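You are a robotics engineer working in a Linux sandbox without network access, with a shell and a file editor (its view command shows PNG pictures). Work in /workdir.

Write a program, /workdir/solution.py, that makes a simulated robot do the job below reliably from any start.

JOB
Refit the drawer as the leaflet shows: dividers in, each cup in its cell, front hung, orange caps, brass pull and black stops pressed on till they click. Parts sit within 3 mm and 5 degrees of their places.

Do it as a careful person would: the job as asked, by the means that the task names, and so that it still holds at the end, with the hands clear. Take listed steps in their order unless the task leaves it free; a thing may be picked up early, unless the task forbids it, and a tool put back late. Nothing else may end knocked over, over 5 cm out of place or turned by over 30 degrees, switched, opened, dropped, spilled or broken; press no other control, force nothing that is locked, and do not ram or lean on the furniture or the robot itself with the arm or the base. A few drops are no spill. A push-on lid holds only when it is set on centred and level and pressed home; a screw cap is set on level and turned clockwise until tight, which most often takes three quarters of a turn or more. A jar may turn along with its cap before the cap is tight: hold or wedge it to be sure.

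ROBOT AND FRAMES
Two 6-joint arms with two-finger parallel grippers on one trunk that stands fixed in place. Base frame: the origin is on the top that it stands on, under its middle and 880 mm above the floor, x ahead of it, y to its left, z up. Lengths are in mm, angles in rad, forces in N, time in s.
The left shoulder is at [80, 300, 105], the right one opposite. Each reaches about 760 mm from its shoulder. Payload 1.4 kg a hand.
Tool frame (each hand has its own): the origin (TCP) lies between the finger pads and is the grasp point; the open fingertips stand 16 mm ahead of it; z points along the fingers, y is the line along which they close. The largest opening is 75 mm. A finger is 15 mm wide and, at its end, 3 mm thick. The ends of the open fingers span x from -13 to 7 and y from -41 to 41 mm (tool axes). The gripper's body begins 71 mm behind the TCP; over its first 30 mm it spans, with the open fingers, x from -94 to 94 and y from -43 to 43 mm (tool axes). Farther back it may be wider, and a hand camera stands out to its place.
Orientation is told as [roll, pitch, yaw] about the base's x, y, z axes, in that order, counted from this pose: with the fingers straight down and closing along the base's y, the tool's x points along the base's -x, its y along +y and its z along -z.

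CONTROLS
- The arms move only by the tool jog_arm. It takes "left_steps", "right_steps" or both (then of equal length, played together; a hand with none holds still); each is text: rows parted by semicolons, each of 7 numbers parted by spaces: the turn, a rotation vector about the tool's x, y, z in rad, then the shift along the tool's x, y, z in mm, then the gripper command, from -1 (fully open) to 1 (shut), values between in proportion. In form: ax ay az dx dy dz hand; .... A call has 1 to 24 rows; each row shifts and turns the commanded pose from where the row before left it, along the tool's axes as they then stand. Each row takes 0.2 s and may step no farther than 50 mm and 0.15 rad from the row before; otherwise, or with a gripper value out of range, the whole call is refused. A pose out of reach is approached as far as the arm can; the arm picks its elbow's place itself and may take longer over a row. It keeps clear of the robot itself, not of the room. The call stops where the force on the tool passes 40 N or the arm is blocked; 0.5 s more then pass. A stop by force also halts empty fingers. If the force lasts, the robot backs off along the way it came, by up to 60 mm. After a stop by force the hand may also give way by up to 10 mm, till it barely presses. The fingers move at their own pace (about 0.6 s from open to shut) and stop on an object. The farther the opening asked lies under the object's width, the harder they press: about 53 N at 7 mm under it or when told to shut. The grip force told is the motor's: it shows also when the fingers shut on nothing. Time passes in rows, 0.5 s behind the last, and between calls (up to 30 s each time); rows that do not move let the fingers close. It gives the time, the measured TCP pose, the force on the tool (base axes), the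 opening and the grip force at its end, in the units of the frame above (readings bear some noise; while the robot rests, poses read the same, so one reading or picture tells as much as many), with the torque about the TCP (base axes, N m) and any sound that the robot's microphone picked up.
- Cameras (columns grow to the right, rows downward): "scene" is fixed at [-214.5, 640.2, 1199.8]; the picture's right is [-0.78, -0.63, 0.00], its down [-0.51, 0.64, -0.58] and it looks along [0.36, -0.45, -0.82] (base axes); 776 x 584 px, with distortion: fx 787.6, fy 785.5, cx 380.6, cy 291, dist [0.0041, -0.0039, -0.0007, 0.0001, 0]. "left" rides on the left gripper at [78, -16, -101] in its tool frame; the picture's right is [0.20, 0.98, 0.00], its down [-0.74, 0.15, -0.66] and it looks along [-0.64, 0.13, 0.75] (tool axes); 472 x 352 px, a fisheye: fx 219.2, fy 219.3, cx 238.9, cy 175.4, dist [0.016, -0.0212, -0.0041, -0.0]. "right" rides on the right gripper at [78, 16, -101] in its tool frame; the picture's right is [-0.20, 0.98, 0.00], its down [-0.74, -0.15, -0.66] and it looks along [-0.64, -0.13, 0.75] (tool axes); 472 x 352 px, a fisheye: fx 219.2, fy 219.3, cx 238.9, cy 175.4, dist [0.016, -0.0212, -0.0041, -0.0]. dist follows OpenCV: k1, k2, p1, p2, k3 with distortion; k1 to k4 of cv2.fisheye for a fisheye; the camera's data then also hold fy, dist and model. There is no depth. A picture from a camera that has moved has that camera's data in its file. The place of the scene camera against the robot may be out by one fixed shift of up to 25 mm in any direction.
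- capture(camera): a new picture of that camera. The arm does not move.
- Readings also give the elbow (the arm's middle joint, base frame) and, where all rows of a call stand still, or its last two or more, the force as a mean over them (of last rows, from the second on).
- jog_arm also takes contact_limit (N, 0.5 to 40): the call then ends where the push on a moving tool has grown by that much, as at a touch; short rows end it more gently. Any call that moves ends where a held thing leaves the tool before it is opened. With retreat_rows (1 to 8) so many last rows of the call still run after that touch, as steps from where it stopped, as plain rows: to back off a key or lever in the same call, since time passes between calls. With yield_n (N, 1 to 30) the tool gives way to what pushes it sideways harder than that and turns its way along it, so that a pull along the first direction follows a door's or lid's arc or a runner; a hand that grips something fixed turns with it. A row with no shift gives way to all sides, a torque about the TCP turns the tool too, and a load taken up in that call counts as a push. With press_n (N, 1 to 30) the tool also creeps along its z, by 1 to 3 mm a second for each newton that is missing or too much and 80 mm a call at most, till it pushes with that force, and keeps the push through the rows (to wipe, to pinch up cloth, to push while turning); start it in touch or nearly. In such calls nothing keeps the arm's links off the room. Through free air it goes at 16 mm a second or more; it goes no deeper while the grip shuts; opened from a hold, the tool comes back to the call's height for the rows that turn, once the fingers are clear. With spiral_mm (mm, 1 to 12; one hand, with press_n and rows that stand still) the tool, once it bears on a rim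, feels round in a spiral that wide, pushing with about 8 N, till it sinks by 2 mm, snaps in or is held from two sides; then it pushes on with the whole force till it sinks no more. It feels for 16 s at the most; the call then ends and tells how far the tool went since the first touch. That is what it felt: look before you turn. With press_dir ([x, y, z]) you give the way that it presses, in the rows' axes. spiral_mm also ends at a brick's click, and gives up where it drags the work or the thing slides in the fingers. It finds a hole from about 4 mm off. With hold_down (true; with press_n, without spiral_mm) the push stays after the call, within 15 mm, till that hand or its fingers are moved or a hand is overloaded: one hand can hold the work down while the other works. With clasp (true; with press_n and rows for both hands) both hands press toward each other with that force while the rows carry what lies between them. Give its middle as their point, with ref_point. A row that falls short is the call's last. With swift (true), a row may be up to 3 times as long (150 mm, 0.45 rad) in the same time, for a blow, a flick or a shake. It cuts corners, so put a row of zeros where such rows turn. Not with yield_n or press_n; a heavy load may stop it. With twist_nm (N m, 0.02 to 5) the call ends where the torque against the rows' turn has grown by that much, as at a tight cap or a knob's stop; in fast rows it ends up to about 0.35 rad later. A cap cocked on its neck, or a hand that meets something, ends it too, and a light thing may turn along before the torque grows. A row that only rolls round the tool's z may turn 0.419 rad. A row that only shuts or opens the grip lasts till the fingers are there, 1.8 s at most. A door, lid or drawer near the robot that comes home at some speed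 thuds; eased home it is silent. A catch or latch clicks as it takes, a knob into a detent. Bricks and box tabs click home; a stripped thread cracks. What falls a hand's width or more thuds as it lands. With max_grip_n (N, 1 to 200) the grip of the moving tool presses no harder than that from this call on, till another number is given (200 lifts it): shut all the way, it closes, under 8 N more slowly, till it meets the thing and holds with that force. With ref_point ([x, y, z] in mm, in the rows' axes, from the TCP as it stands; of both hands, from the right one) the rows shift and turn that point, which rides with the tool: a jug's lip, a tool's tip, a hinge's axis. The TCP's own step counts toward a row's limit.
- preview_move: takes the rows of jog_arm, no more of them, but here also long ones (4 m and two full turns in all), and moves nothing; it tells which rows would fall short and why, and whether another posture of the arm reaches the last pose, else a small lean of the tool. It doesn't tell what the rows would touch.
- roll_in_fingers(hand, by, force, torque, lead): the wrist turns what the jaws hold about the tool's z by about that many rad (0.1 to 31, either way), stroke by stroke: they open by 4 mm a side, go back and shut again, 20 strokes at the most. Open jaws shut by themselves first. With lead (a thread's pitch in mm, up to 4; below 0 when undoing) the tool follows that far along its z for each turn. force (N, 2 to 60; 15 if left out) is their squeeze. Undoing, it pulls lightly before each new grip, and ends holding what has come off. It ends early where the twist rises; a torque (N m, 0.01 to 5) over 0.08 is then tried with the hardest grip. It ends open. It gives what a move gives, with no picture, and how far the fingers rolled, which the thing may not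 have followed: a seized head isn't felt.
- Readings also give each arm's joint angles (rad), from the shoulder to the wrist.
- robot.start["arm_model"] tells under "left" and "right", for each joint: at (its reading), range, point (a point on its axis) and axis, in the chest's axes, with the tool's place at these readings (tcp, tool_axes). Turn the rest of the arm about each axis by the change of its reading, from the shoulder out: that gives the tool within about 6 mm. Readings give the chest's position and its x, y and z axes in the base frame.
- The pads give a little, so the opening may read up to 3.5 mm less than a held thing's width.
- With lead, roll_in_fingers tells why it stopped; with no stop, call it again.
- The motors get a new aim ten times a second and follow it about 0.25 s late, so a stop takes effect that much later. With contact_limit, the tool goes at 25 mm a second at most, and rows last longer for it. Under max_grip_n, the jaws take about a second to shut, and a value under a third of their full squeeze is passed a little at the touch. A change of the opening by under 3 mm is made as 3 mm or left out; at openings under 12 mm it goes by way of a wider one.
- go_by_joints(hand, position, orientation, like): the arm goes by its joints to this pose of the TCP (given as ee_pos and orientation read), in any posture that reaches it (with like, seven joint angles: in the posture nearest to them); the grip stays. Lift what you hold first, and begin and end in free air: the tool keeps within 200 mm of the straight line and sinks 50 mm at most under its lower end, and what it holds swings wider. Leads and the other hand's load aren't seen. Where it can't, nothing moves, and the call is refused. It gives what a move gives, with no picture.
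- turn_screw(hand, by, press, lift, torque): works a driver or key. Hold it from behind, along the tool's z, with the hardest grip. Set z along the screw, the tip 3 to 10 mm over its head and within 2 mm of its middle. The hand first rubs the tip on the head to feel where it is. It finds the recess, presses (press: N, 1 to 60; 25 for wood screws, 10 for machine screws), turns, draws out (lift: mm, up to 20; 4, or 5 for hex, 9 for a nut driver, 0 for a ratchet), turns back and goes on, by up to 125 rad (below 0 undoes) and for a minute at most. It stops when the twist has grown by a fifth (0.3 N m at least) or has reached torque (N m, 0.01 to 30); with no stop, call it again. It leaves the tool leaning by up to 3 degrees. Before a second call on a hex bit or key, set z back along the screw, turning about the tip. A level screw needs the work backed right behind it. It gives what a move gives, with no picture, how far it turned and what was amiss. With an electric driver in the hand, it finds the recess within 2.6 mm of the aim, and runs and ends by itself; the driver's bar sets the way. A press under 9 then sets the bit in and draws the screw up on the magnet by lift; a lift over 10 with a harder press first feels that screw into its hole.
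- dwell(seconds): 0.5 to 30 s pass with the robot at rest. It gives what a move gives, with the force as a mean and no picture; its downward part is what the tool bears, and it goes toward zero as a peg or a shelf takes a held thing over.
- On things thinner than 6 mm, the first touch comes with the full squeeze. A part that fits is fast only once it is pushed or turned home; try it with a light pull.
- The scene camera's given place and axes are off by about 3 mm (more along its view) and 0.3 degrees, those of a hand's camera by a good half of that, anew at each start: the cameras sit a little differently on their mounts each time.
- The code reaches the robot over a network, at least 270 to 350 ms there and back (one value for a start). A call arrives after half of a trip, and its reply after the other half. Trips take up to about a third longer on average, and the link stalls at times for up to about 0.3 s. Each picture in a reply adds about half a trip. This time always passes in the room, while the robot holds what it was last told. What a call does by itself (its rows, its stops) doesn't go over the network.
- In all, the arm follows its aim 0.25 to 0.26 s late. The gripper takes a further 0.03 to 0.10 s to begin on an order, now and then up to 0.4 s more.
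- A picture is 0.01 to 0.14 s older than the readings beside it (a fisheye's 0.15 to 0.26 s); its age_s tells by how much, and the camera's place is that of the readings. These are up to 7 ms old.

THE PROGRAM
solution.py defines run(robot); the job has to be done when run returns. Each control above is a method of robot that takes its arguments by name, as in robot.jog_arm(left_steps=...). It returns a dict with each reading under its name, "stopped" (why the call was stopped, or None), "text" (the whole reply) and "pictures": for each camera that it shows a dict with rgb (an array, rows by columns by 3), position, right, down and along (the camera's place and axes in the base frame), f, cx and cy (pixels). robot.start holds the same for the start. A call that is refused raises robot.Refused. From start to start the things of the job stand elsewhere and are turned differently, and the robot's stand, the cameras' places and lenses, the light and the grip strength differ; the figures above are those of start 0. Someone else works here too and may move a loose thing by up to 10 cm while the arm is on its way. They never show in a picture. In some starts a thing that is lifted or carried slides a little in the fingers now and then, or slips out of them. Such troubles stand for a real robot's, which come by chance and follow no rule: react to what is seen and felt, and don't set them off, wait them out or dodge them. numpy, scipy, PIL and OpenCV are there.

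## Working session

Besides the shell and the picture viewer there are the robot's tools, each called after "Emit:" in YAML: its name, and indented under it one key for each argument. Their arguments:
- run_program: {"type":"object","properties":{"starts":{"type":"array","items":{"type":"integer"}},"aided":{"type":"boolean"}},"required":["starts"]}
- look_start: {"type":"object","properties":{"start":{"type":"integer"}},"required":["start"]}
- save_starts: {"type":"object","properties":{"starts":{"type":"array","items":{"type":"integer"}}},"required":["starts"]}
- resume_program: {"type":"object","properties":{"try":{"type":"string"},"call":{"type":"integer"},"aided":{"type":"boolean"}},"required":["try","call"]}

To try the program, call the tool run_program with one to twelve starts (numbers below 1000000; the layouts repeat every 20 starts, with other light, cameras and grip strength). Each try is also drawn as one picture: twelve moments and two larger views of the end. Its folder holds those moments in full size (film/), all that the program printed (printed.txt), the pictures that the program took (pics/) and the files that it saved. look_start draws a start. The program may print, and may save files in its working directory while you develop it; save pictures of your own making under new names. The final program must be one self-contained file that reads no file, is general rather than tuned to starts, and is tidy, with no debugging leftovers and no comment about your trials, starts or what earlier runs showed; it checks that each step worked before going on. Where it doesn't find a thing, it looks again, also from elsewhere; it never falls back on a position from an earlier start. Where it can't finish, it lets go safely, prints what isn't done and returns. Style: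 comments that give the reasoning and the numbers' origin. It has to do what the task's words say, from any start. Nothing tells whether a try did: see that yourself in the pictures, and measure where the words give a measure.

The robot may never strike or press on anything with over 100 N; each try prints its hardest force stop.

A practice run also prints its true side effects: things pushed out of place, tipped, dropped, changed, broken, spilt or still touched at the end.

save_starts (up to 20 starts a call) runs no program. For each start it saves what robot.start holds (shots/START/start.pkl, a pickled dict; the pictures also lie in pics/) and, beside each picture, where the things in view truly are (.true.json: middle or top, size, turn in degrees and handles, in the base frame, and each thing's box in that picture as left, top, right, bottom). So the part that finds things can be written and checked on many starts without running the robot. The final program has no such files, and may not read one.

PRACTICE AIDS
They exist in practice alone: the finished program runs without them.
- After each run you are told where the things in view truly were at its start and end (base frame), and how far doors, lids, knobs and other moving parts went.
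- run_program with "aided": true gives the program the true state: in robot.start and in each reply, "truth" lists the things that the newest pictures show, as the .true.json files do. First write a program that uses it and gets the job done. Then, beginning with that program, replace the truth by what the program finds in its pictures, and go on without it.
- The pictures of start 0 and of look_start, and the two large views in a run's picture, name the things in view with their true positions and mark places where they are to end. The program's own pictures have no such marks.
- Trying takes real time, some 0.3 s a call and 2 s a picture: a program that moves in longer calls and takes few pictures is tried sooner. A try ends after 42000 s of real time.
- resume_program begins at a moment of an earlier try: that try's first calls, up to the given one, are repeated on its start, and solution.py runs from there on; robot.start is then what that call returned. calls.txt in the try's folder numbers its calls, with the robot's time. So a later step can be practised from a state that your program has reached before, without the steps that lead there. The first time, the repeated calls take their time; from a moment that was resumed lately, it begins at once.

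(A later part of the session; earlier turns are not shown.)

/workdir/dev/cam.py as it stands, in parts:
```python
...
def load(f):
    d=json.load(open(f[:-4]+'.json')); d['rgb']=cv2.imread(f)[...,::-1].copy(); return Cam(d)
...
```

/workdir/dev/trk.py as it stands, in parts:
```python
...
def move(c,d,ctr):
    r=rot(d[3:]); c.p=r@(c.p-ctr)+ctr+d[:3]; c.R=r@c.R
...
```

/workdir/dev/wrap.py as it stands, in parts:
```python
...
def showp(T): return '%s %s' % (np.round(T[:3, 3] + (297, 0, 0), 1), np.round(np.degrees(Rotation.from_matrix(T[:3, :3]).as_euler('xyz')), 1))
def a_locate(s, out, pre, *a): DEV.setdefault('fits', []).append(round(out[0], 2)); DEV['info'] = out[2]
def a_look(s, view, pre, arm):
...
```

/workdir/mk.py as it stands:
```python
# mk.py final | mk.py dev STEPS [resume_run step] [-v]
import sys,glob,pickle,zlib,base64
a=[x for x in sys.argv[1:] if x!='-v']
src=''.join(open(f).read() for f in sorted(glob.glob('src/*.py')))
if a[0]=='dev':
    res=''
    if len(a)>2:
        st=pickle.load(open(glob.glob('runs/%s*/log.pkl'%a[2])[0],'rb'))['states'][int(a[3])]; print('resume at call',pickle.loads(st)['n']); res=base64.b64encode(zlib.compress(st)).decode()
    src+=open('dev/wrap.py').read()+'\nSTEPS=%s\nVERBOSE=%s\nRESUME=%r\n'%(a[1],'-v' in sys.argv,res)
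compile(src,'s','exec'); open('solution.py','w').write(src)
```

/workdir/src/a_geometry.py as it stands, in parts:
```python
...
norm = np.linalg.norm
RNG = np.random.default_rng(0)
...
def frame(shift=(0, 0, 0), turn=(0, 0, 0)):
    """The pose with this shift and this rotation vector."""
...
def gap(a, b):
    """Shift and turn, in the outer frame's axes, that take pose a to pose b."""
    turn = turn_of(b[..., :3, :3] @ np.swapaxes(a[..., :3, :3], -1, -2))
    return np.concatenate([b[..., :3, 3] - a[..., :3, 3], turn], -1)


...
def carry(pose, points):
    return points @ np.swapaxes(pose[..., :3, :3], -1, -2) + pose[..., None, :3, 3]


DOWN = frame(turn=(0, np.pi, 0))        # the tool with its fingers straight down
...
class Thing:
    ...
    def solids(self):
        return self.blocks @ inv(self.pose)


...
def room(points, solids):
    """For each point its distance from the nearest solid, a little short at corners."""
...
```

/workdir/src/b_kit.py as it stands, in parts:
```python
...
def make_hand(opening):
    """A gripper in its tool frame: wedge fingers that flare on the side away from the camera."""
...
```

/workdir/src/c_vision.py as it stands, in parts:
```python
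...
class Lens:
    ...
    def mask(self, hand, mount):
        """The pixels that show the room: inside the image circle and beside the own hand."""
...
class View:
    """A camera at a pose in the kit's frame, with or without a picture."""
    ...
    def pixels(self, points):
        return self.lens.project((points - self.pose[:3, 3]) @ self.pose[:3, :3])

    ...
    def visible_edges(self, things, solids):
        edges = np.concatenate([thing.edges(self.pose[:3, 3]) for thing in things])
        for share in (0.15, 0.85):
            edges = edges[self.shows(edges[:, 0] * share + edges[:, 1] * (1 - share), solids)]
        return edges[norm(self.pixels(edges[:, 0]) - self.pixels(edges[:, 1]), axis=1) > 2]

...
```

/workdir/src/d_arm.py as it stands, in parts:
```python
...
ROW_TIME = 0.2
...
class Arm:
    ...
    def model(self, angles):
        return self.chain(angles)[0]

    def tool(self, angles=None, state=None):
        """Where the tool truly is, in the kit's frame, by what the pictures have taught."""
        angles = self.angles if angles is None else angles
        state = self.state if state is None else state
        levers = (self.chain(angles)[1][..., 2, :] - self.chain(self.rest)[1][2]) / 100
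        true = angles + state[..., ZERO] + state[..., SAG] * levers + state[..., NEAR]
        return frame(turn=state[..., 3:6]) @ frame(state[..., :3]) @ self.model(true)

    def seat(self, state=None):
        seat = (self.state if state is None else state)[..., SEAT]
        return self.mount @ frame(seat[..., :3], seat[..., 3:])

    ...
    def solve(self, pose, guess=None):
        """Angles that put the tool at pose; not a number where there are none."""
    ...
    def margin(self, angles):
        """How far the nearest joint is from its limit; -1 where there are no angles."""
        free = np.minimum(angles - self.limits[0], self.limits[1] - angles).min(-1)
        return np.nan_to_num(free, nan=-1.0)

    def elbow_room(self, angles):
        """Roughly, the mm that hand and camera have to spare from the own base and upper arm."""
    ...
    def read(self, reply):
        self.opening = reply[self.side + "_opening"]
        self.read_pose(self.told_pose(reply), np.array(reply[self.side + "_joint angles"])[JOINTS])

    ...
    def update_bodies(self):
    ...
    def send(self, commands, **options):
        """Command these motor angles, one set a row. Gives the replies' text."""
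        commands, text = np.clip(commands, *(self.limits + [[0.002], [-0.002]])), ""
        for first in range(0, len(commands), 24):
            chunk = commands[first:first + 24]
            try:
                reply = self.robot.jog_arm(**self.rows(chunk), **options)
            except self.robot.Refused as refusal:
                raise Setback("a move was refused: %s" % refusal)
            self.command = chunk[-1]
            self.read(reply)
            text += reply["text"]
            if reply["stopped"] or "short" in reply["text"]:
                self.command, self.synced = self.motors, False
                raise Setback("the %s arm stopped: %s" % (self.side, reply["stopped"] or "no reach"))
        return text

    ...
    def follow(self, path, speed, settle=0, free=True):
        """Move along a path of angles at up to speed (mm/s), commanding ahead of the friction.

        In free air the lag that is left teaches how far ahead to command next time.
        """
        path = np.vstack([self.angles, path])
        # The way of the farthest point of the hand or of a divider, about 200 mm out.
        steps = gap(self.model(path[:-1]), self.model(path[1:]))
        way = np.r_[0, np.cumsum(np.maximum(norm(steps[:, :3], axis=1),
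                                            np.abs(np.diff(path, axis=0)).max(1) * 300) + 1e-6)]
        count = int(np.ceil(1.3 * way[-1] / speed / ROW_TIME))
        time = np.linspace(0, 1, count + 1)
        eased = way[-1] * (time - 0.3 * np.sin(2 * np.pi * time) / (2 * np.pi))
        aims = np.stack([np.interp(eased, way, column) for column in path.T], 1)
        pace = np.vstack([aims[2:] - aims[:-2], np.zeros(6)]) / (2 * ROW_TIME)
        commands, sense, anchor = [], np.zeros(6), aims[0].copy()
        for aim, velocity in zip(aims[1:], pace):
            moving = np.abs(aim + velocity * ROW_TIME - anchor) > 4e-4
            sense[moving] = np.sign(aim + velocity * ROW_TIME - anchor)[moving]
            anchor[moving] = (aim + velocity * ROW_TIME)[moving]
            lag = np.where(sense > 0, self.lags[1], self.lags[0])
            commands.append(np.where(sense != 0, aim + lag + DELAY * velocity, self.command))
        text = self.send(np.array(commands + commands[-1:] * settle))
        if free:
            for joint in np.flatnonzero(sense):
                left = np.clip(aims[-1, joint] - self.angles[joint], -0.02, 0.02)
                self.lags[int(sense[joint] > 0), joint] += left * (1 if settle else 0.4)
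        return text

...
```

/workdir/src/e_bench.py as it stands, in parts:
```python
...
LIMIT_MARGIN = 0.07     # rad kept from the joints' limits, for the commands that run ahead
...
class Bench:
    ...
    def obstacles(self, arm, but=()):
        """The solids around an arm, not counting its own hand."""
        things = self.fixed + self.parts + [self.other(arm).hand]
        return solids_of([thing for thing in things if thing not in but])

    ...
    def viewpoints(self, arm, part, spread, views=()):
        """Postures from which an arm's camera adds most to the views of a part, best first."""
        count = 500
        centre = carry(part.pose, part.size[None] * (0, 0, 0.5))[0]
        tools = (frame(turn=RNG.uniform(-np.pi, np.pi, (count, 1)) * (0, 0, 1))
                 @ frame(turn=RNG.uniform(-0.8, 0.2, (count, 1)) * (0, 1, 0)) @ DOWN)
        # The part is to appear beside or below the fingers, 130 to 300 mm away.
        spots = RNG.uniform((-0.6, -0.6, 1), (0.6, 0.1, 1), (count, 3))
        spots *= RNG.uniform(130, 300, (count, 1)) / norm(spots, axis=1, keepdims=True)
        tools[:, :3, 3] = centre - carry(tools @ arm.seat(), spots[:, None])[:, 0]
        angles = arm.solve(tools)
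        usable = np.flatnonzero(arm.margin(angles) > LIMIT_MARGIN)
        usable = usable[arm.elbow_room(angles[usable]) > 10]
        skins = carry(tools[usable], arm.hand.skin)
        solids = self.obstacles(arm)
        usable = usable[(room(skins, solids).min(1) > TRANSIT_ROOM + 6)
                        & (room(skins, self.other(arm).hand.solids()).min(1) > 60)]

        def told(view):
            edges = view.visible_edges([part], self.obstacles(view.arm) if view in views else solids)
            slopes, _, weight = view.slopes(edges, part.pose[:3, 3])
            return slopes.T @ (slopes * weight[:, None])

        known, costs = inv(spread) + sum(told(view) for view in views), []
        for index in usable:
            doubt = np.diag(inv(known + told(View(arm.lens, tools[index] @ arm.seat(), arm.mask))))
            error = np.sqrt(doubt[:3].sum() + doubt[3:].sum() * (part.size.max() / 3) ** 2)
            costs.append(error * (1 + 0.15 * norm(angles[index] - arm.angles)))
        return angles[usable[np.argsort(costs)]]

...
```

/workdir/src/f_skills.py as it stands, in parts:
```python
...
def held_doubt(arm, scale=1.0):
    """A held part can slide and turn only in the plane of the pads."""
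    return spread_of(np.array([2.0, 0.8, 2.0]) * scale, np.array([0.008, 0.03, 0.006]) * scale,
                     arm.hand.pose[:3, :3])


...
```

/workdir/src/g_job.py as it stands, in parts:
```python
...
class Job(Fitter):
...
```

Emit:
run_program:
  starts: [0]

```text
start 0: the program ran to its end; ended at 3 s after 3 calls; force stops 0; side effects: none; picture: runs/009_start0/film.png
truly, at the start (base frame, mm): long divider middle [330.0, 408.0, 34.0], turned 0.0 degrees; long divider middle [330.0, 371.0, 34.0], turned 0.0 degrees; short divider middle [285.0, 334.0, 34.0], turned 0.0 degrees; short divider middle [285.0, 297.0, 34.0], turned 0.0 degrees; short divider middle [285.0, 260.0, 34.0], turned 0.0 degrees; short divider middle [285.0, 223.0, 34.0], turned 0.0 degrees; sage drawer front panel middle [340.0, -393.0, 62.0], turned 0.0 degrees; red insert cup middle [315.0, -309.0, 42.0], turned -90.0 degrees; blue insert cup middle [315.0, -227.0, 42.0], turned -90.0 degrees; yellow insert cup middle [407.0, -244.0, 42.0], turned -90.0 degrees; white insert cup middle [407.0, -326.0, 42.0], turned -90.0 degrees; brass edge pull middle [183.0, -292.0, 30.0], turned -90.0 degrees; locking cap middle [250.0, -213.0, 24.0], turned -90.0 degrees; rubber stop middle [250.0, -306.0, 23.0], turned -90.0 degrees; locking cap middle [250.0, -259.0, 24.0], turned -90.0 degrees; rubber stop middle [193.0, -213.0, 23.0], turned -90.0 degrees
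truly, at the end (base frame, mm): long divider middle [330.0, 408.0, 34.0], turned 0.0 degrees; long divider middle [330.0, 371.0, 34.0], turned 0.0 degrees; short divider middle [285.0, 334.0, 34.0], turned 0.0 degrees; short divider middle [285.0, 297.0, 34.0], turned 0.0 degrees; short divider middle [285.0, 260.0, 34.0], turned 0.0 degrees; short divider middle [285.0, 223.0, 34.0], turned 0.0 degrees; sage drawer front panel middle [340.0, -393.0, 62.0], turned 0.0 degrees; red insert cup middle [315.0, -309.0, 42.0], turned -90.0 degrees; blue insert cup middle [315.0, -227.0, 42.0], turned -90.0 degrees; yellow insert cup middle [407.0, -244.0, 42.0], turned -90.0 degrees; white insert cup middle [407.0, -326.0, 42.0], turned -90.0 degrees; brass edge pull middle [183.0, -292.0, 30.0], turned -90.0 degrees; locking cap middle [250.0, -213.0, 24.0], turned -90.0 degrees; rubber stop middle [250.0, -306.0, 23.0], turned -90.0 degrees; locking cap middle [250.0, -259.0, 24.0], turned -90.0 degrees; rubber stop middle [193.0, -213.0, 23.0], turned -90.0 degrees
[0 0s] === STEP 0 real 0
[2 2s] follow l 60 dq [ -0.     8.1  -91.34  83.24  -0.    -0.  ] err [  0.     1.71  23.98 -17.74   0.     0.  ] xyz [-0.71  0.01 -6.26] z 131.6
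[3 2s]  REFUSED jog_arm row 1 steps farther than a row can; nothing moved
Traceback (most recent call last):
  File "solution.py", line 661, in send
    reply = self.robot.jog_arm(**self.rows(chunk), **options)
  File "solution.py", line 1123, in g
    try: r = f(**kw)
             ~^^^^^^
Refused: row 1 steps farther than a row can; nothing moved

During handling of the above exception, another exception occurred:

Traceback (most recent call last):
  File "solution.py", line 1186, in run
    states[i] = pickle.dumps(save_state(job)); say('=== STEP', i, 'real %.0f' % (time.time() - t0)); step()
                                                                                                     ~~~~^^
  File "solution.py", line 1087, in survey
    arm.follow([angles], FAST)
    ~~~~~~~~~~^^^^^^^^^^^^^^^^
  File "solution.py", line 1142, in g
    try: out = f(self, *a, **k)
               ~^^^^^^^^^^^^^^^
  File "solution.py", line 707, in follow
    text = self.send(np.array(commands + commands[-1:] * settle))
  File "solution.py", line 663, in send
    raise Setback("a move was refused: %s" % refusal)
<run_path>.Setback: a move was refused: row 1 steps farther than a row can; nothing moved

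[3 2s] END real 3
```

```bash
cd /workdir; python3 - <<'E'
import re
f='src/d_arm.py'; s=open(f).read()
s=s.replace('''        count = int(np.ceil(1.3 * way[-1] / speed / ROW_TIME))
        time = np.linspace(0, 1, count + 1)
        eased = way[-1] * (time - 0.3 * np.sin(2 * np.pi * time) / (2 * np.pi))
''','''        # An even pace with soft ends; these last longer for a fast move.
        even = np.ones(int(np.ceil(way[-1] / speed / ROW_TIME)))
        eased = np.r_[0, np.cumsum(np.convolve(even, np.ones(2 + (speed > 50) * 2)))]
        eased *= way[-1] / eased[-1]
''')
s=s.replace('''        commands, text = np.clip(commands, *(self.limits + [[0.002], [-0.002]])), ""
''','''        ends = np.vstack([self.command, np.clip(commands, *(self.limits + [[0.002], [-0.002]]))])
        steps = gap(self.model(ends[:-1]), self.model(ends[1:]))
        rows = np.maximum(norm(steps[:, :3], axis=1) / 46, norm(steps[:, 3:], axis=1) / 0.14)
        commands, text = np.vstack([np.linspace(a, b, int(n) + 2)[1:]   # a row's limits: 50, 0.15
                                    for a, b, n in zip(ends, ends[1:], rows)]), ""
''')
open(f,'w').write(s)
E
python3 mk.py dev 'range(3)' -v; wc -l src/*
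```

```text
  164 src/a_geometry.py
  123 src/b_kit.py
  160 src/c_vision.py
  316 src/d_arm.py
  162 src/e_bench.py
  141 src/f_skills.py
   48 src/g_job.py
 1114 total
```

Emit:
run_program:
  starts: [0]

```text
start 0: the program ran to its end; ended at 93 s after 48 calls; force stops 0; side effects: dr rail1 is still touched; picture: runs/010_start0/film.png
truly, at the start (base frame, mm): long divider middle [330.0, 408.0, 34.0], turned 0.0 degrees; long divider middle [330.0, 371.0, 34.0], turned 0.0 degrees; short divider middle [285.0, 334.0, 34.0], turned 0.0 degrees; short divider middle [285.0, 297.0, 34.0], turned 0.0 degrees; short divider middle [285.0, 260.0, 34.0], turned 0.0 degrees; short divider middle [285.0, 223.0, 34.0], turned 0.0 degrees; sage drawer front panel middle [340.0, -393.0, 62.0], turned 0.0 degrees; red insert cup middle [315.0, -309.0, 42.0], turned -90.0 degrees; blue insert cup middle [315.0, -227.0, 42.0], turned -90.0 degrees; yellow insert cup middle [407.0, -244.0, 42.0], turned -90.0 degrees; white insert cup middle [407.0, -326.0, 42.0], turned -90.0 degrees; brass edge pull middle [183.0, -292.0, 30.0], turned -90.0 degrees; locking cap middle [250.0, -213.0, 24.0], turned -90.0 degrees; rubber stop middle [250.0, -306.0, 23.0], turned -90.0 degrees; locking cap middle [250.0, -259.0, 24.0], turned -90.0 degrees; rubber stop middle [193.0, -213.0, 23.0], turned -90.0 degrees
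truly, at the end (base frame, mm): long divider middle [330.0, 408.0, 34.0], turned 0.0 degrees; long divider middle [333.0, 3.0, 133.0], turned -90.0 degrees; short divider middle [285.0, 334.0, 34.0], turned 0.0 degrees; short divider middle [285.0, 297.0, 34.0], turned 0.0 degrees; short divider middle [285.0, 260.0, 34.0], turned 0.0 degrees; short divider middle [285.0, 223.0, 34.0], turned 0.0 degrees; sage drawer front panel middle [340.0, -393.0, 62.0], turned 0.0 degrees; red insert cup middle [315.0, -309.0, 42.0], turned -90.0 degrees; blue insert cup middle [315.0, -227.0, 42.0], turned -90.0 degrees; yellow insert cup middle [407.0, -244.0, 42.0], turned -90.0 degrees; white insert cup middle [407.0, -326.0, 42.0], turned -90.0 degrees; brass edge pull middle [183.0, -292.0, 30.0], turned -90.0 degrees; locking cap middle [250.0, -213.0, 24.0], turned -90.0 degrees; rubber stop middle [250.0, -306.0, 23.0], turned -90.0 degrees; locking cap middle [250.0, -259.0, 24.0], turned -90.0 degrees; rubber stop middle [193.0, -213.0, 23.0], turned -90.0 degrees
[36 68s]   follow l 22 dq [  -2.07   34.34   90.89 -121.93   -1.2     0.62] err [ 2.07 -6.05 -6.23  3.44  1.2   7.83] xyz [ 1.54 -0.31  3.11] z 46.2
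[37 70s]    follow l 25 dq [ 0.   11.44  0.    3.54  2.68 -6.03] err [ 0.   -3.8   1.9  -3.54 -2.73  6.03] xyz [ 0.56 -0.59  0.55] z 43.7
[38 72s]    follow l 25 dq [ 0.    2.28  0.    1.3   2.75 -5.97] err [ 0.   -2.28  4.69 -1.3  -2.75  4.94] xyz [-0.9  -0.94 -0.59] z 42.5
[39 74s]    follow l 25 dq [ 0.   -1.93  0.   -3.94  2.76 -4.88] err [ 0.    2.85 -0.35  3.94 -2.76 -4.32] xyz [-0.84 -0.52 -0.71] z 42.4
[40 76s]    follow l 25 dq [ 0.   -2.51  0.   -3.52  2.59  3.64] err [ 0.    2.27  1.96 -4.53 -2.59 -3.64] xyz [ 0.44 -0.17 -1.01] z 42.1
[40 76s]   aim l 4 calls, from 1.99 to 0.67 tol 1.0
[42 79s]   opening l 0 -> 5.2
[43 81s]   follow l 25 dq [ -1.95 -20.4  -54.15  71.98  -1.12   2.52] err [  1.95  20.4   31.66 -26.47   1.12   0.36] xyz [ -4.16  -1.54 -12.96] z 21.1
[44 84s]   follow l 70 dq [  -1.34  -49.4  -319.2   342.91   -0.98    0.24] err [  1.34  18.65  33.18 -21.85   0.98   4.07] xyz [ -1.73  -0.9  -13.33] z 99.7
[45 84s]  route l to [331.    0.5 138. ] [ -0.  -14.8 -90. ] ok
[47 92s]  follow l 160 dq [1084.04  485.66 -671.75  203.82 -130.33 -478.47] err [ -7.98 -19.09  26.97 -19.08   2.67  -4.71] xyz [1.9  3.54 0.55] z 113.6
[48 92s]  look l [np.float64(0.62)] 1 innov [-0.95  0.36  1.05  0.58 -0.15  0.71]
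[48 92s]  measure long divider 1 fit 0.53 moved [  0.59  -2.33   0.04 -17.4   -4.46  -5.3 ] at [333.1   1.5 114.4] [  0.8  -1.3 -90.1]
Traceback (most recent call last):
  File "solution.py", line 1191, in run
    states[i] = pickle.dumps(save_state(job)); say('=== STEP', i, 'real %.0f' % (time.time() - t0)); step()
                                                                                                     ~~~~^^
  File "solution.py", line 1106, in <lambda>
    yield lambda: self.insert(self.left, part, upright(x, 0, FLOOR, np.pi / 2), RIM - FLOOR, TRAVEL)
                  ~~~~~~~~~~~^^^^^^^^^^^^^^^^^^^^^^^^^^^^^^^^^^^^^^^^^^^^^^^^^^^^^^^^^^^^^^^^^^^^^^^
  File "solution.py", line 1147, in g
    try: out = f(self, *a, **k)
               ~^^^^^^^^^^^^^^^
  File "solution.py", line 1055, in insert
    self.view_of(helper, part, held_doubt(arm), [view])
    ~~~~~~~~~~~~^^^^^^^^^^^^^^^^^^^^^^^^^^^^^^^^^^^^^^^
  File "solution.py", line 872, in view_of
    raise Setback("no way to look at the %s" % part.name)
<run_path>.Setback: no way to look at the long divider

[48 92s] END real 71
```

```bash
cd /workdir; cat runs/010_start0/printed.txt | head -70
```

```text
[0 0s] === STEP 0 real 0
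[2 3s] follow l 60 dq [ -0.     8.1  -91.34  83.24  -0.    -0.  ] err [ 0.88 -4.66 10.02 -8.4   0.    0.  ] xyz [-0.21 -0.29 -0.96] z 136.9
[3 8s] follow l 160 dq [ 499.53 -410.01  381.38  -35.35  -66.76 -899.03] err [-13.74  16.32 -17.81   8.89   2.46   5.03] xyz [3.62 2.47 0.38] z 165.4
[4 8s] look l [np.float64(0.54)] 1 innov [  3.69  -2.08  -0.39   1.79 -14.9  -21.5 ]
[5 8s] route l to [277.  70. 150.] [ -0.   -8.6 -17.2] ok
[6 13s] follow l 160 dq [ 275.17  166.57 -130.4  -101.94  136.55 1371.43] err [ -6.95  -9.79  13.8    4.27  -7.75 -12.4 ] xyz [-2.31  4.24 -0.35] z 149.7
[7 13s] look l [np.float64(0.6)] 1 innov [ 1.75 -0.33 -1.51 12.8   1.13  5.43]
[8 13s] route l to [297. 290. 140.] [ 0.  -0.  51.6] ok
[9 17s] follow l 160 dq [-861.7  -206.2   285.49   47.62  -60.87  342.25] err [ 17.39  15.01 -13.5   -6.99  12.26  -3.96] xyz [ 4.8  -1.6  -0.93] z 139.1
[10 17s] look l [np.float64(0.49)] 1 innov [-0.86 -0.94  1.61 -9.53 -3.16  3.87]
[11 17s] route l to [287. 300. 150.] [  0.   -0.  -68.8] ok
[12 23s] follow l 160 dq [  235.17   -85.61    40.5     50.96    -4.96 -1847.17] err [-9.26 -0.58  2.07 -4.96  0.   12.74] xyz [ 0.15  1.83 -0.44] z 149.6
[13 23s] look l [np.float64(0.46)] 1 innov [ 1.41 -0.15  0.51  3.98 -2.31 -3.36]
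[13 23s] measure long divider 1 fit 0.73 moved [-1.    0.31  0.05 -1.58 -0.18  4.1 ] at [329.  371.3  16.1] [-0.1 -0.   0.2]
[13 23s] measure long divider 1 fit 0.61 moved [-0.61  0.72 -0.03  0.74 -0.05  3.22] at [329.4 408.7  16. ] [ 0.  -0.   0.2]
[13 23s] measure short divider 1 fit 0.65 moved [-0.07 -0.2  -0.08 -2.51 -0.4   0.32] at [284.9 222.8  15.9] [-0.1 -0.   0. ]
[13 23s] measure short divider 1 fit 0.69 moved [-0.   -0.16 -0.02 -2.25 -0.27  1.3 ] at [285.  259.8  16. ] [-0.1 -0.   0.1]
[13 23s] measure short divider 1 fit 0.65 moved [-0.41 -0.01  0.05 -2.3  -0.47  2.34] at [284.6 297.   16. ] [-0.1 -0.   0.1]
[13 23s] measure short divider 1 fit 0.65 moved [ 0.07  0.12  0.07  0.53 -0.1   2.92] at [285.1 334.1  16.1] [ 0.  -0.   0.2]
[15 27s] follow r 60 dq [  0.    11.34 -96.44  85.1    0.     0.  ] err [-0.   -6.18 10.6  -7.35  0.   -0.  ] xyz [-0.58 -0.01 -0.52] z 144.5
[16 32s] follow r 160 dq [ 499.55 -422.98  429.75  -74.65  -63.86 -899.93] err [-16.13  15.4  -16.32  12.01   5.89   8.37] xyz [ 3.01 -4.06  0.38] z 165.4
[17 32s] look r [np.float64(0.51)] 1 innov [ 4.8  -1.45 -0.37 14.1   1.57 49.5 ]
[18 32s] route r to [277. -70. 150.] [-0.  -8.6 17.2] ok
[19 37s] follow r 160 dq [ 280.83  184.07 -146.6  -111.88  158.17 1397.78] err [-11.73  -7.38  12.18   3.81 -10.31 -13.95] xyz [-0.97 -4.69 -0.62] z 149.4
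[20 37s] look r [np.float64(0.54)] 1 innov [  2.95   3.82  -3.25 -12.69  -9.54   0.23]
[21 37s] route r to [ 297. -290.  140.] [ -0.   -0.  -51.6] ok
[22 42s] follow r 160 dq [-846.72 -240.75  315.47   49.71  -71.25  359.85] err [ 22.09  13.76 -15.26  -5.35  11.5   -2.27] xyz [ 4.73  3.09 -0.19] z 139.8
[23 42s] look r [np.float64(0.51)] 1 innov [-4.91  3.67  4.13  5.58 -9.55  1.45]
[24 42s] route r to [ 287. -300.  150.] [-0.  -0.  68.8] ok
[25 48s] follow r 160 dq [  222.46   -71.35    39.38    43.74    -0.65 -1852.  ] err [-8.6   7.15 -3.27 -3.73 -1.75 14.31] xyz [ 1.25 -1.22 -0.85] z 149.2
[26 48s] look r [np.float64(0.4)] 1 innov [-3.73 -0.42  1.94 -7.76  1.78 -4.92]
[26 48s] === STEP 1 real 32
[26 48s] INSERT long divider
[27 48s]  grip long divider pick [329.  371.4  43.1] [ -0.1 -15.    0.3] w 6 place [331.   0.  57.] [  0. -15. -90.]
[28 48s]  route r to [ 291.4 -301.7  168.7] [-0.7 -6.3 -0.2] ok
[29 53s]  follow r 160 dq [-152.26   24.41 -106.56  -25.43    5.29 1025.13] err [ 12.01  -8.    20.27   1.42  -2.74 -11.81] xyz [-5.07  2.78 -2.96] z 165.7
[29 53s]  PICK long divider
[30 54s]   opening l 26 -> 26.5
[31 54s]   route l to [329.  371.4  92.1] [ -0.1 -15.    0.3] ok
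[32 59s]   follow l 160 dq [-410.94   55.25  163.25 -470.87  -63.89  785.8 ] err [ 11.65 -11.7   -9.92  13.3    8.19 -11.87] xyz [ 0.1  -1.43  5.45] z 97.5
[33 61s]   follow l 30 dq [-11.46  19.9   58.17 -69.75  -8.14  12.05] err [  6.88  -8.57 -13.51  14.9    7.75  -6.87] xyz [ 0.61 -0.21  5.56] z 83.6
[34 61s]   look l [np.float64(0.64)] 1 innov [-0.17 -0.06 -0.28 -9.53  8.51  4.57]
[34 61s]   measure long divider 1 fit 0.53 moved [-0.7   0.06  0.02  1.17 -0.07 -2.67] at [328.3 371.4  16.1] [-0.  -0.   0.1]
[35 64s]    follow l 25 dq [  0.     0.    36.61 -42.71   5.64   3.54] err [-1.89 -0.29  0.19  0.06 -5.64 -3.23] xyz [ 0.05 -0.28  0.02] z 73.5
[35 64s]   aim l 1 calls, from 2.95 to 0.47 tol 1.0
[36 68s]   follow l 22 dq [  -2.07   34.34   90.89 -121.93   -1.2     0.62] err [ 2.07 -6.05 -6.23  3.44  1.2   7.83] xyz [ 1.54 -0.31  3.11] z 46.2
[37 70s]    follow l 25 dq [ 0.   11.44  0.    3.54  2.68 -6.03] err [ 0.   -3.8   1.9  -3.54 -2.73  6.03] xyz [ 0.56 -0.59  0.55] z 43.7
[38 72s]    follow l 25 dq [ 0.    2.28  0.    1.3   2.75 -5.97] err [ 0.   -2.28  4.69 -1.3  -2.75  4.94] xyz [-0.9  -0.94 -0.59] z 42.5
[39 74s]    follow l 25 dq [ 0.   -1.93  0.   -3.94  2.76 -4.88] err [ 0.    2.85 -0.35  3.94 -2.76 -4.32] xyz [-0.84 -0.52 -0.71] z 42.4
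[40 76s]    follow l 25 dq [ 0.   -2.51  0.   -3.52  2.59  3.64] err [ 0.    2.27  1.96 -4.53 -2.59 -3.64] xyz [ 0.44 -0.17 -1.01] z 42.1
[40 76s]   aim l 4 calls, from 1.99 to 0.67 tol 1.0
[42 79s]   opening l 0 -> 5.2
[43 81s]   follow l 25 dq [ -1.95 -20.4  -54.15  71.98  -1.12   2.52] err [  1.95  20.4   31.66 -26.47   1.12   0.36] xyz [ -4.16  -1.54 -12.96] z 21.1
[44 84s]   follow l 70 dq [  -1.34  -49.4  -319.2   342.91   -0.98    0.24] err [  1.34  18.65  33.18 -21.85   0.98   4.07] xyz [ -1.73  -0.9  -13.33] z 99.7
[45 84s]  route l to [331.    0.5 138. ] [ -0.  -14.8 -90. ] ok
[47 92s]  follow l 160 dq [1084.04  485.66 -671.75  203.82 -130.33 -478.47] err [ -7.98 -19.09  26.97 -19.08   2.67  -4.71] xyz [1.9  3.54 0.55] z 113.6
[48 92s]  look l [np.float64(0.62)] 1 innov [-0.95  0.36  1.05  0.58 -0.15  0.71]
[48 92s]  measure long divider 1 fit 0.53 moved [  0.59  -2.33   0.04 -17.4   -4.46  -5.3 ] at [333.1   1.5 114.4] [  0.8  -1.3 -90.1]
Traceback (most recent call last):
  File "solution.py", line 1191, in run
    states[i] = pickle.dumps(save_state(job)); say('=== STEP', i, 'real %.0f' % (time.time() - t0)); step()
                                                                                                     ~~~~^^
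  File "solution.py", line 1106, in <lambda>
    yield lambda: self.insert(self.left, part, upright(x, 0, FLOOR, np.pi / 2), RIM - FLOOR, TRAVEL)
                  ~~~~~~~~~~~^^^^^^^^^^^^^^^^^^^^^^^^^^^^^^^^^^^^^^^^^^^^^^^^^^^^^^^^^^^^^^^^^^^^^^^
  File "solution.py", line 1147, in g
    try: out = f(self, *a, **k)
               ~^^^^^^^^^^^^^^^
  File "solution.py", line 1055, in insert
    self.view_of(helper, part, held_doubt(arm), [view])
```

```bash
cd /workdir; cat > dev/fl.py <<'E'
import pickle,sys,glob,numpy as np
np.set_printoptions(precision=0,suppress=True,linewidth=200,formatter={'float':lambda v:'%5.0f'%v})
L=pickle.load(open(glob.glob('runs/%s*/log.pkl'%sys.argv[1])[0],'rb'))['log']
for e in L:
    if e['k']=='follow': print('%3d'%e['n'],e['side'][0],'%3d'%e['speed'],e['settle'],'moved',(e['q1']-e['q0'])*1e3,'cmd-m',(e['c1']-e['m1'])*1e3,'q',e['m1']*100)
    if e['k']=='look': print('%3d'%e['n'],e['side'][0],'look',' '*44,'cmd-m',(e['command']-e['motors'])*1e3)
E
python3 dev/fl.py 010
```

```text
  2 l  60 0 moved [    1     3   -81    75     0     0] cmd-m [   -2   -17    10    -8     1     2] q [    1    44   125   146   156     1]
  3 l 160 0 moved [  486  -394   364   -26   -64  -894] cmd-m [    1     5    -2     8    11    15] q [   50     4   161   143   149   -88]
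  4 l look                                              cmd-m [    3     4    -2    10    10    14]
  6 l 160 0 moved [  268   157  -117   -98   129  1359] cmd-m [   -0   -10     2     9    -6    -7] q [   77    20   149   133   163    48]
  7 l look                                              cmd-m [    1   -10     2    10    -6    -8]
  9 l 160 0 moved [ -844  -191   272    41   -49   338] cmd-m [   -5     0     1    -6     0   -11] q [   -8     1   177   138   157    82]
 10 l look                                              cmd-m [   -6    -1     2    -5    -0   -12]
 12 l 160 0 moved [  226   -86    43    46    -5 -1834] cmd-m [    5    10     7    13    -7     5] q [   15    -8   181   142   157  -102]
 13 l look                                              cmd-m [    6     8     8    12    -6     4]
 15 r  60 0 moved [    0     5   -86    78     0     0] cmd-m [   -0   -15     9    -9     0    -0] q [    1    45   120   150   156     1]
 16 r 160 0 moved [  483  -408   413   -63   -58  -892] cmd-m [    3     6    -4     4     8    11] q [   50     4   161   144   150   -88]
 17 r look                                              cmd-m [    5     6    -4     4     9    10]
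 19 r 160 0 moved [  269   177  -134  -108   148  1384] cmd-m [    5   -12     4     8    -3    -6] q [   77    22   148   133   165    51]
 20 r look                                              cmd-m [    5   -11     3     9    -2    -5]
 22 r 160 0 moved [ -825  -227   300    44   -60   358] cmd-m [   -9     2     2    -8    -0   -12] q [   -6    -1   178   137   158    86]
 23 r look                                              cmd-m [  -11     2     3    -6    -1   -12]
 25 r 160 0 moved [  214   -64    36    40    -2 -1838] cmd-m [    7     3    13    10    -4     2] q [   15    -8   182   141   158   -98]
 26 r look                                              cmd-m [    8     3    15     8    -2     3]
 29 r 160 0 moved [ -140    16   -86   -24     3  1013] cmd-m [   -7    13    -8    -9     6    -1] q [    1    -6   173   139   159     4]
 32 l 160 0 moved [ -399    44   153  -458   -56   774] cmd-m [   -6    -4     2    -0    -1    -1] q [  -25    -3   197    97   151   -24]
 33 l  30 2 moved [   -5    11    45   -55    -0     5] cmd-m [   -6    -3    10    -7    -4    -1] q [  -26    -2   201    91   151   -23]
 34 l look                                              cmd-m [   -7    -4    12    -7    -5    -4]
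 35 l  25 4 moved [   -2    -0    37   -43     0     0] cmd-m [   -4    -2    10    -7    -2    11] q [  -26    -2   205    87   151   -23]
 36 l  22 2 moved [    0    28    85  -118     0     8] cmd-m [   -2     3    16   -11    -3     3] q [  -26     1   213    75   151   -22]
 37 l  25 4 moved [    0     8     2     0    -0     0] cmd-m [    0    11    14    -9    -1    -4] q [  -26     1   213    75   151   -23]
 38 l  25 4 moved [    0     0     5     0     0    -1] cmd-m [    1    14     9    -6     1    -8] q [  -26     1   214    75   151   -23]
 39 l  25 4 moved [    0     1    -0     0     0    -9] cmd-m [   -0     1    11   -13     4    -3] q [  -26     1   214    75   151   -24]
 40 l  25 4 moved [    0    -0     2    -8     0     0] cmd-m [    0    -0     8    -6     6    10] q [  -26     1   214    74   151   -24]
 43 l  25 0 moved [    0     0   -22    46     0     3] cmd-m [   -1    -5   -22    17    -6     7] q [  -26     1   212    79   151   -23]
 44 l  70 0 moved [    0   -31  -286   321     0     4] cmd-m [   -1    -3   -24    12    -6     2] q [  -26    -2   183   111   151   -23]
 47 l 160 0 moved [ 1076   467  -645   185  -128  -483] cmd-m [    5    17   -25    17    -7    -3] q [   82    45   119   129   138   -71]
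 48 l look                                              cmd-m [    5    16   -20    13    -5    -3]
```

```bash
cd /workdir; python3 - <<'E'
f='src/d_arm.py'; s=open(f).read()
s=s.replace('''        for aim, velocity in zip(aims[1:], pace):
            moving = np.abs(aim + velocity * ROW_TIME - anchor) > 4e-4
            sense[moving] = np.sign(aim + velocity * ROW_TIME - anchor)[moving]
            anchor[moving] = (aim + velocity * ROW_TIME)[moving]
''','''        for aim, following, velocity in zip(aims[1:], np.vstack([aims[2:], aims[-1]]), pace):
            moving = np.abs(following - anchor) > 4e-4
            sense[moving], anchor[moving] = np.sign(following - anchor)[moving], following[moving]
''')
open(f,'w').write(s)
f='dev/wrap.py'; s=open(f).read()
s=s.replace("append(round(out[0], 2))","append(round(float(out[0]), 2))")
open(f,'w').write(s)
E
cat > dev/ld.py <<'E'
# load sources + a run's log for offline work
import sys,pickle,time,glob
exec(''.join(open(f).read() for f in sorted(glob.glob('/workdir/src/*.py'))))
np.set_printoptions(precision=2,suppress=True,linewidth=190)
class Fake:
    class Refused(Exception): pass
    def preview_move(s,**k): return dict(text='')
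def showp(T): return '%s %s' % (np.round(T[:3, 3] + (297, 0, 0), 1), np.round(np.degrees(Rotation.from_matrix(T[:3, :3]).as_euler('xyz')), 1))
MM=np.array([1,1,1,1e3,1e3,1e3])
class Run:
    def __init__(s,name):
        s.dir=glob.glob('/workdir/runs/%s*'%name)[0]; d=pickle.load(open(s.dir+'/log.pkl','rb')); s.log=d['log']; s.states=d['states']
        s.robot=Fake(); s.robot.start=s.log[0]['r']; s.job=Job(s.robot); s.looks={e['n']:e for e in s.log if e['k']=='look'}
        if s.states:
            for a,d in zip((s.job.left,s.job.right),pickle.loads(s.states[min(s.states)])['arms']): a.__dict__.update(d)
    def world(s,w):
        for p,(pose,known) in zip(s.job.parts,w['parts']): p.pose,p.known=pose.copy(),known
        for a,(pose,o) in zip((s.job.left,s.job.right),w['hands']):
            a.opening=o; a.load=None; a.update_bodies(); a.hand.pose=pose.copy()
    def at(s,n):
        for e in s.looks.values():
            if e['n']<=n:
                a=getattr(s.job,e['side']); a.state=e['state']; a.angles=e['angles']; a.motors=e['motors']; a.command=e['command']; last=e
        s.world(last['world'])
    def view(s,n):
        e=s.looks[n]; a=getattr(s.job,e['side']); rgb=cv2.imdecode(e['png'],1)
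        o=e['world']['hands'][e['side']=='right'][1]
        v=View(a.lens,e['pose'].copy(),a.lens.mask(make_hand(o),a.mount),rgb); v.arm=a; v.rgb=rgb; v.n=n; v.located=e['located']; return v
    def overlay(s,view,things,sc=2,dots=True,label=''):
        im=cv2.resize(view.rgb,None,fx=sc,fy=sc,interpolation=cv2.INTER_CUBIC)
        if dots:
          for th in things:
            for e in view.visible_edges([th],s.job.obstacles(view.arm)):
              for t in (.25,.75):
                u=(view.pixels(e[0]*t+e[1]*(1-t))+.5)*sc-.5; cv2.circle(im,tuple(np.round(u*16).astype(int)),10,(0,255,0) if isinstance(th,Part) else (0,255,255),-1,cv2.LINE_AA,4)
        im=np.ascontiguousarray(im[::-1,::-1]); return im
def sheet(ims,cols,f='v/a.png',labels=None):
    ims=[np.ascontiguousarray(i) for i in ims]
    for i,l in zip(ims,labels or []): cv2.putText(i,str(l),(4,14),0,.5,(255,255,0),1)
    while len(ims)%cols: ims.append(ims[0]*0)
    cv2.imwrite('/workdir/'+f,np.vstack([np.hstack(ims[i:i+cols]) for i in range(0,len(ims),cols)])[...,::-1])
E
cat > dev/t.py <<'E'
from ld import *
r=Run('010'); r.at(48); j=r.job; part=j.parts[0]; arm=j.right
count=500; centre = carry(part.pose, part.size[None] * (0, 0, 0.5))[0]
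tools = (frame(turn=RNG.uniform(-np.pi, np.pi, (count, 1)) * (0, 0, 1))@ frame(turn=RNG.uniform(-0.8, 0.2, (count, 1)) * (0, 1, 0)) @ DOWN)
spots = RNG.uniform((-0.6, -0.6, 1), (0.6, 0.1, 1), (count, 3))
spots *= RNG.uniform(130, 300, (count, 1)) / norm(spots, axis=1, keepdims=True)
tools[:, :3, 3] = centre - carry(tools @ arm.seat(), spots[:, None])[:, 0]
angles = arm.solve(tools); u=np.flatnonzero(arm.margin(angles) > LIMIT_MARGIN); print(len(u))
sk=carry(tools[u],arm.hand.skin)
for i,a,b,c in zip(u,arm.elbow_room(angles[u]),room(sk,j.obstacles(arm)).min(1),room(sk,j.left.hand.solids()).min(1)): print(showp(tools[i]@DOWN),round(a),round(b),round(c))
E
python3 dev/t.py | head -50
```

```text
75
[184.6  40.5 161.4] [  0.  -41.2  49.3] 174 37 37
[370.9 -63.5 135.8] [  0.  -35.4  38.4] 174 -14 -14
[219.7 -31.  246.2] [  0.  -31.6  82.7] 115 9 9
[ 349.9 -148.4  222.5] [  0.  -37.6  61.4] 139 16 16
[256.3 -83.1 267.4] [  0. -45.  53.] 123 10 10
[372.9 -56.1 216. ] [  0.  -21.   41.5] 105 -23 -23
[376.7 -42.1 172. ] [  0.  -18.1  54.2] 122 -16 -16
[338.2  60.9 204.6] [  0.  -37.1   9.1] 162 -25 -25
[371.5 -27.1 155.7] [ -0.  -16.7  33.9] 136 -15 -15
[410.4 -54.4 133.4] [  0.  -30.3 106.7] 160 -9 -9
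[ 311.3 -151.4  257.9] [  0.  -37.3  28.9] 119 14 14
[289.7  17.5 134.6] [ -0.  -41.5  61.9] 173 -27 -27
[265.5 -66.  165.8] [  0.  -24.4  46.5] 118 -5 -5
[296.3  91.2 129.5] [ -0.  -41.   10.6] 209 -3 -3
[380.2 -82.8 148.6] [  0.  -12.1  76. ] 134 -13 -13
[218.4 -53.2 204.6] [ -0.  -45.5  -7.2] 144 47 47
[214.2 -15.9 280.5] [  0.  -35.4  83.5] 115 16 16
[ 424.5 -108.2  196.3] [ -0.  -39.   78.9] 168 10 10
[ 295.4 -141.3  191. ] [ -0.  -30.2  31. ] 106 11 11
[270.1 -15.9 151.5] [  0.  -44.4 111.5] 171 -20 -20
[ 235.2 -146.8  141.2] [ -0.  -35.2  21.8] 69 27 32
[356.1 -93.4 136.2] [  0.  -19.2  45.5] 138 -12 -12
[229.5 -63.5 275.8] [ -0.  -39.1  18.9] 139 35 35
[343.3 -45.8 185.2] [ -0.  -31.7  33.8] 165 -28 -28
[298.5  32.3 227.7] [  0.  -35.9  54.9] 164 -28 -28
[259.9 -75.6 135.1] [ -0.  -38.4  99.2] 137 -10 -10
[305.7  -5.1 205.3] [ -0.  -37.3  77.3] 162 -22 -22
[305.  -67.5 145.4] [  0.  -16.6  28.2] 139 -24 -24
[292.4  -7.6 144.2] [  0.  -30.1  25.7] 179 -22 -22
[ 330.5 -122.8  166.5] [  0.  -21.3  32.4] 123 -10 -10
[267.2 -14.2 190.5] [ -0.  -17.2  28. ] 138 -24 -24
[311.5  56.4 219.8] [  0.  -34.4  36.8] 166 -25 -25
[282.3   7.7 168.7] [  0.  -15.8  81.3] 124 -24 -24
[ 446.9 -131.2  128. ] [ -0.  -38.8  95.7] 172 -30 24
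[294.1 -58.5 180.2] [  0.  -19.2 -14.3] 148 -21 -21
[323.1   7.3 120.4] [  0.  -35.4  -4. ] 197 -13 -13
[286.5  52.7 154.1] [ -0.  -34.4  -6.7] 173 -19 -19
[320.5 -65.4 136.3] [  0.  -38.   -5.2] 175 -17 -17
[275.8  63.1 181.5] [ -0.  -40.7  14.9] 192 -17 -17
[317.5   9.4 194.3] [  0.  -28.9  88. ] 154 -14 -14
[285.  -74.5 136.3] [ -0.  -25.6   1.3] 154 -13 -13
[372.1 -34.  166.3] [ -0.  -45.2  91.2] 192 -15 -15
[311.3 -55.1 140.1] [  0.  -24.3  72.6] 142 -22 -22
[347.5  -0.2 188.6] [ -0.  -41.1  -8.6] 178 -23 -23
[316.7  13.4 177.4] [  0.  -24.5  31.1] 161 -19 -19
[271.7   4.9 185.3] [  0.  -41.5 117.3] 164 -29 -29
[276.8  85.  140.3] [  0.  -24.1  11.6] 163 -7 -7
[291.1 -79.9 183.9] [  0.  -24.6  31.8] 131 -15 -15
[366.9 -11.7 157.7] [  0.  -22.6  81.4] 154 -25 -25
```

```bash
cd /workdir; python3 - <<'E'
f='src/e_bench.py'; s=open(f).read()
s=s.replace("count = 500","count = 1500").replace("130 to 300 mm away","130 to 350 mm away").replace("RNG.uniform((-0.6, -0.6, 1), (0.6, 0.1, 1), (count, 3))","RNG.uniform((-0.9, -0.7, 1), (0.9, 0.1, 1), (count, 3))").replace("RNG.uniform(130, 300,","RNG.uniform(130, 350,").replace(".min(1) > 60)]",".min(1) > 45)]")
open(f,'w').write(s)
E
cat > dev/t.py <<'E'
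from ld import *
r=Run('010'); r.at(48); j=r.job; part=j.parts[0]; arm=j.right; arm.angles=arm.home
t=time.process_time(); A=j.viewpoints(arm,part,held_doubt(j.left),[r.view(48)]); print(len(A),time.process_time()-t)
for a in A[:8]: print(showp(arm.tool(a)@DOWN),norm((arm.tool(a)@arm.seat())[:3,3]-part.pose[:3,3]))
sheet([r.overlay(r.view(48),j.fixed+j.parts,2,d) for d in (0,1)],2)
E
python3 dev/t.py; python3 mk.py dev 'range(3)' -v
```

```text
13 0.32165969399999994
[172.8  79.1 224.3] [ -0.  -38.9  44.6] 296.8242231002442
[191.8  -6.5 261.9] [  0.  -37.   25.8] 321.2868977931402
[126.2  18.5 252.7] [ -0.  -43.9  52.1] 346.0282157662639
[124.    1.3 172.7] [  0.  -44.5  36.6] 337.21092843712177
[124.1 -47.9 188.5] [ -0.  -45.1  84.9] 310.4093010768897
[ 156.3 -121.5  157.2] [ -0.  -30.   -8.6] 318.9681567438198
[139.9 -42.5 160.4] [  0.  -33.1  33.3] 332.38426513426367
[119.6 -62.  225.8] [  0.  -30.5  75.1] 353.7241784755276
```

View /workdir/v/a.png

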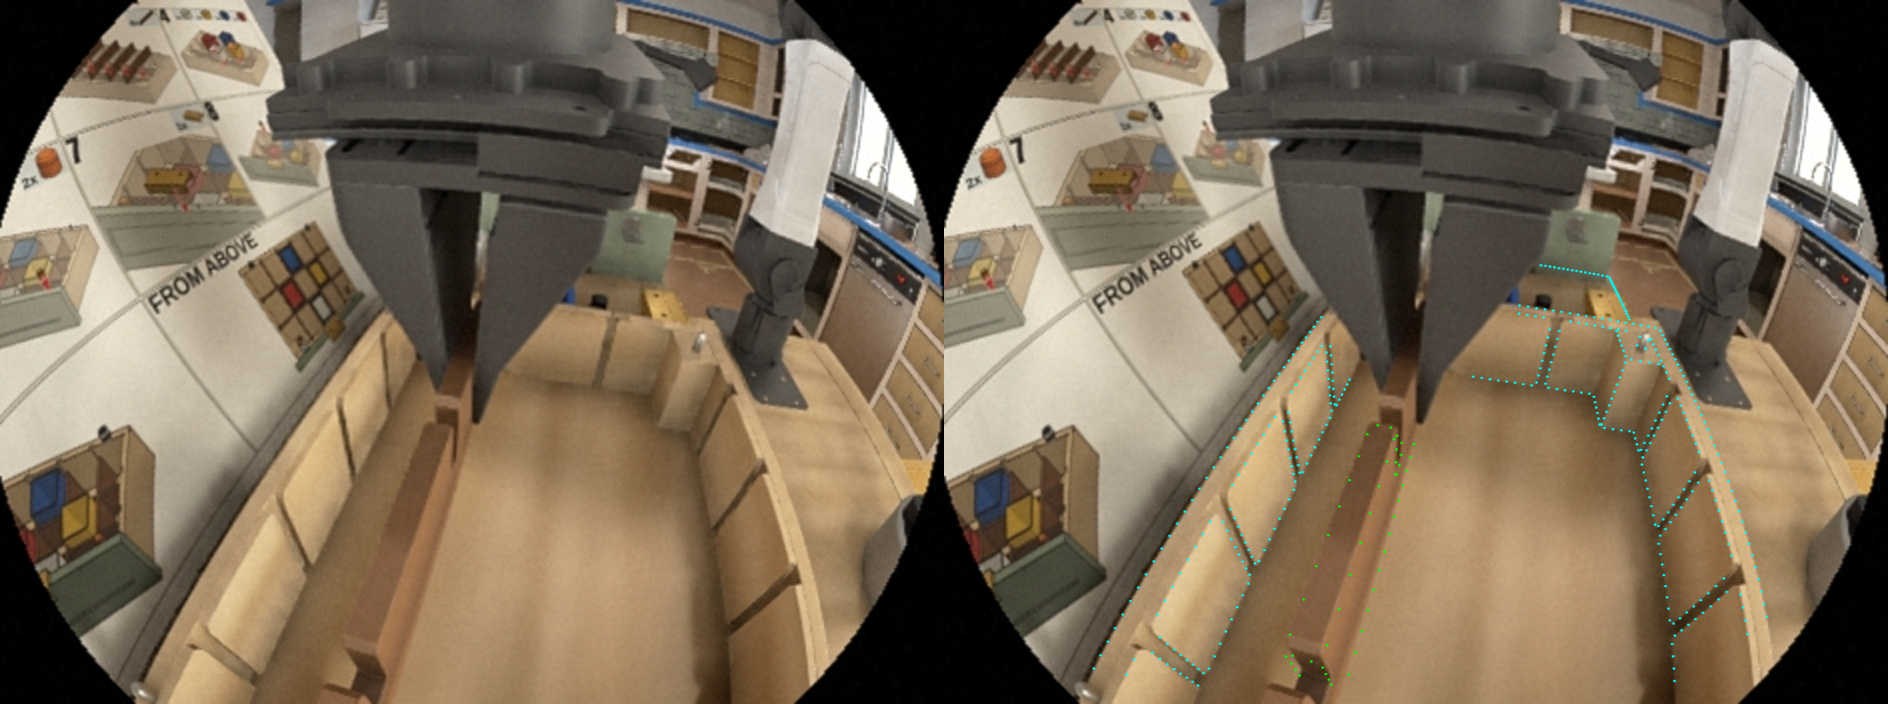

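```bash
cd /workdir; python3 - <<'E'
f='src/e_bench.py'; s=open(f).read()
s=s.replace("count = 1500","count = 3000").replace("RNG.uniform((-0.9, -0.7, 1), (0.9, 0.1, 1), (count, 3))","RNG.uniform((-1.1, -0.7, 1), (1.1, 0.4, 1), (count, 3))").replace("RNG.uniform(130, 350,","RNG.uniform(130, 320,").replace("130 to 350","130 to 320").replace("RNG.uniform(-0.8, 0.2,","RNG.uniform(-0.7, 0.3,").replace(".min(1) > 45)]",".min(1) > 35)]")
open(f,'w').write(s)
E
python3 dev/t.py; python3 mk.py dev 'range(3)' -v
```

```text
28 0.593075099
[ 270.3 -200.8  126.5] [ -0.  -34.3  17.5] 295.6772243969605
[194.8 125.3 129.7] [  0.  -35.3  37. ] 260.611126236227
[162.3  75.9 187.3] [ -0.  -39.5  21.2] 314.41765949910376
[161.7  89.3 144.3] [ -0.  -35.8  38.6] 287.8467401068964
[177.8 139.5 177.7] [ -0.  -38.4  17.8] 316.69085045332884
[175.9  14.7 233.7] [  0.  -32.8  56.5] 299.93448092837446
[126.4  57.4 139.6] [  0.  -26.6  40.7] 317.287051193651
[149.9 -69.3 146.9] [  0.  -15.4  47.2] 319.41256400929274
```

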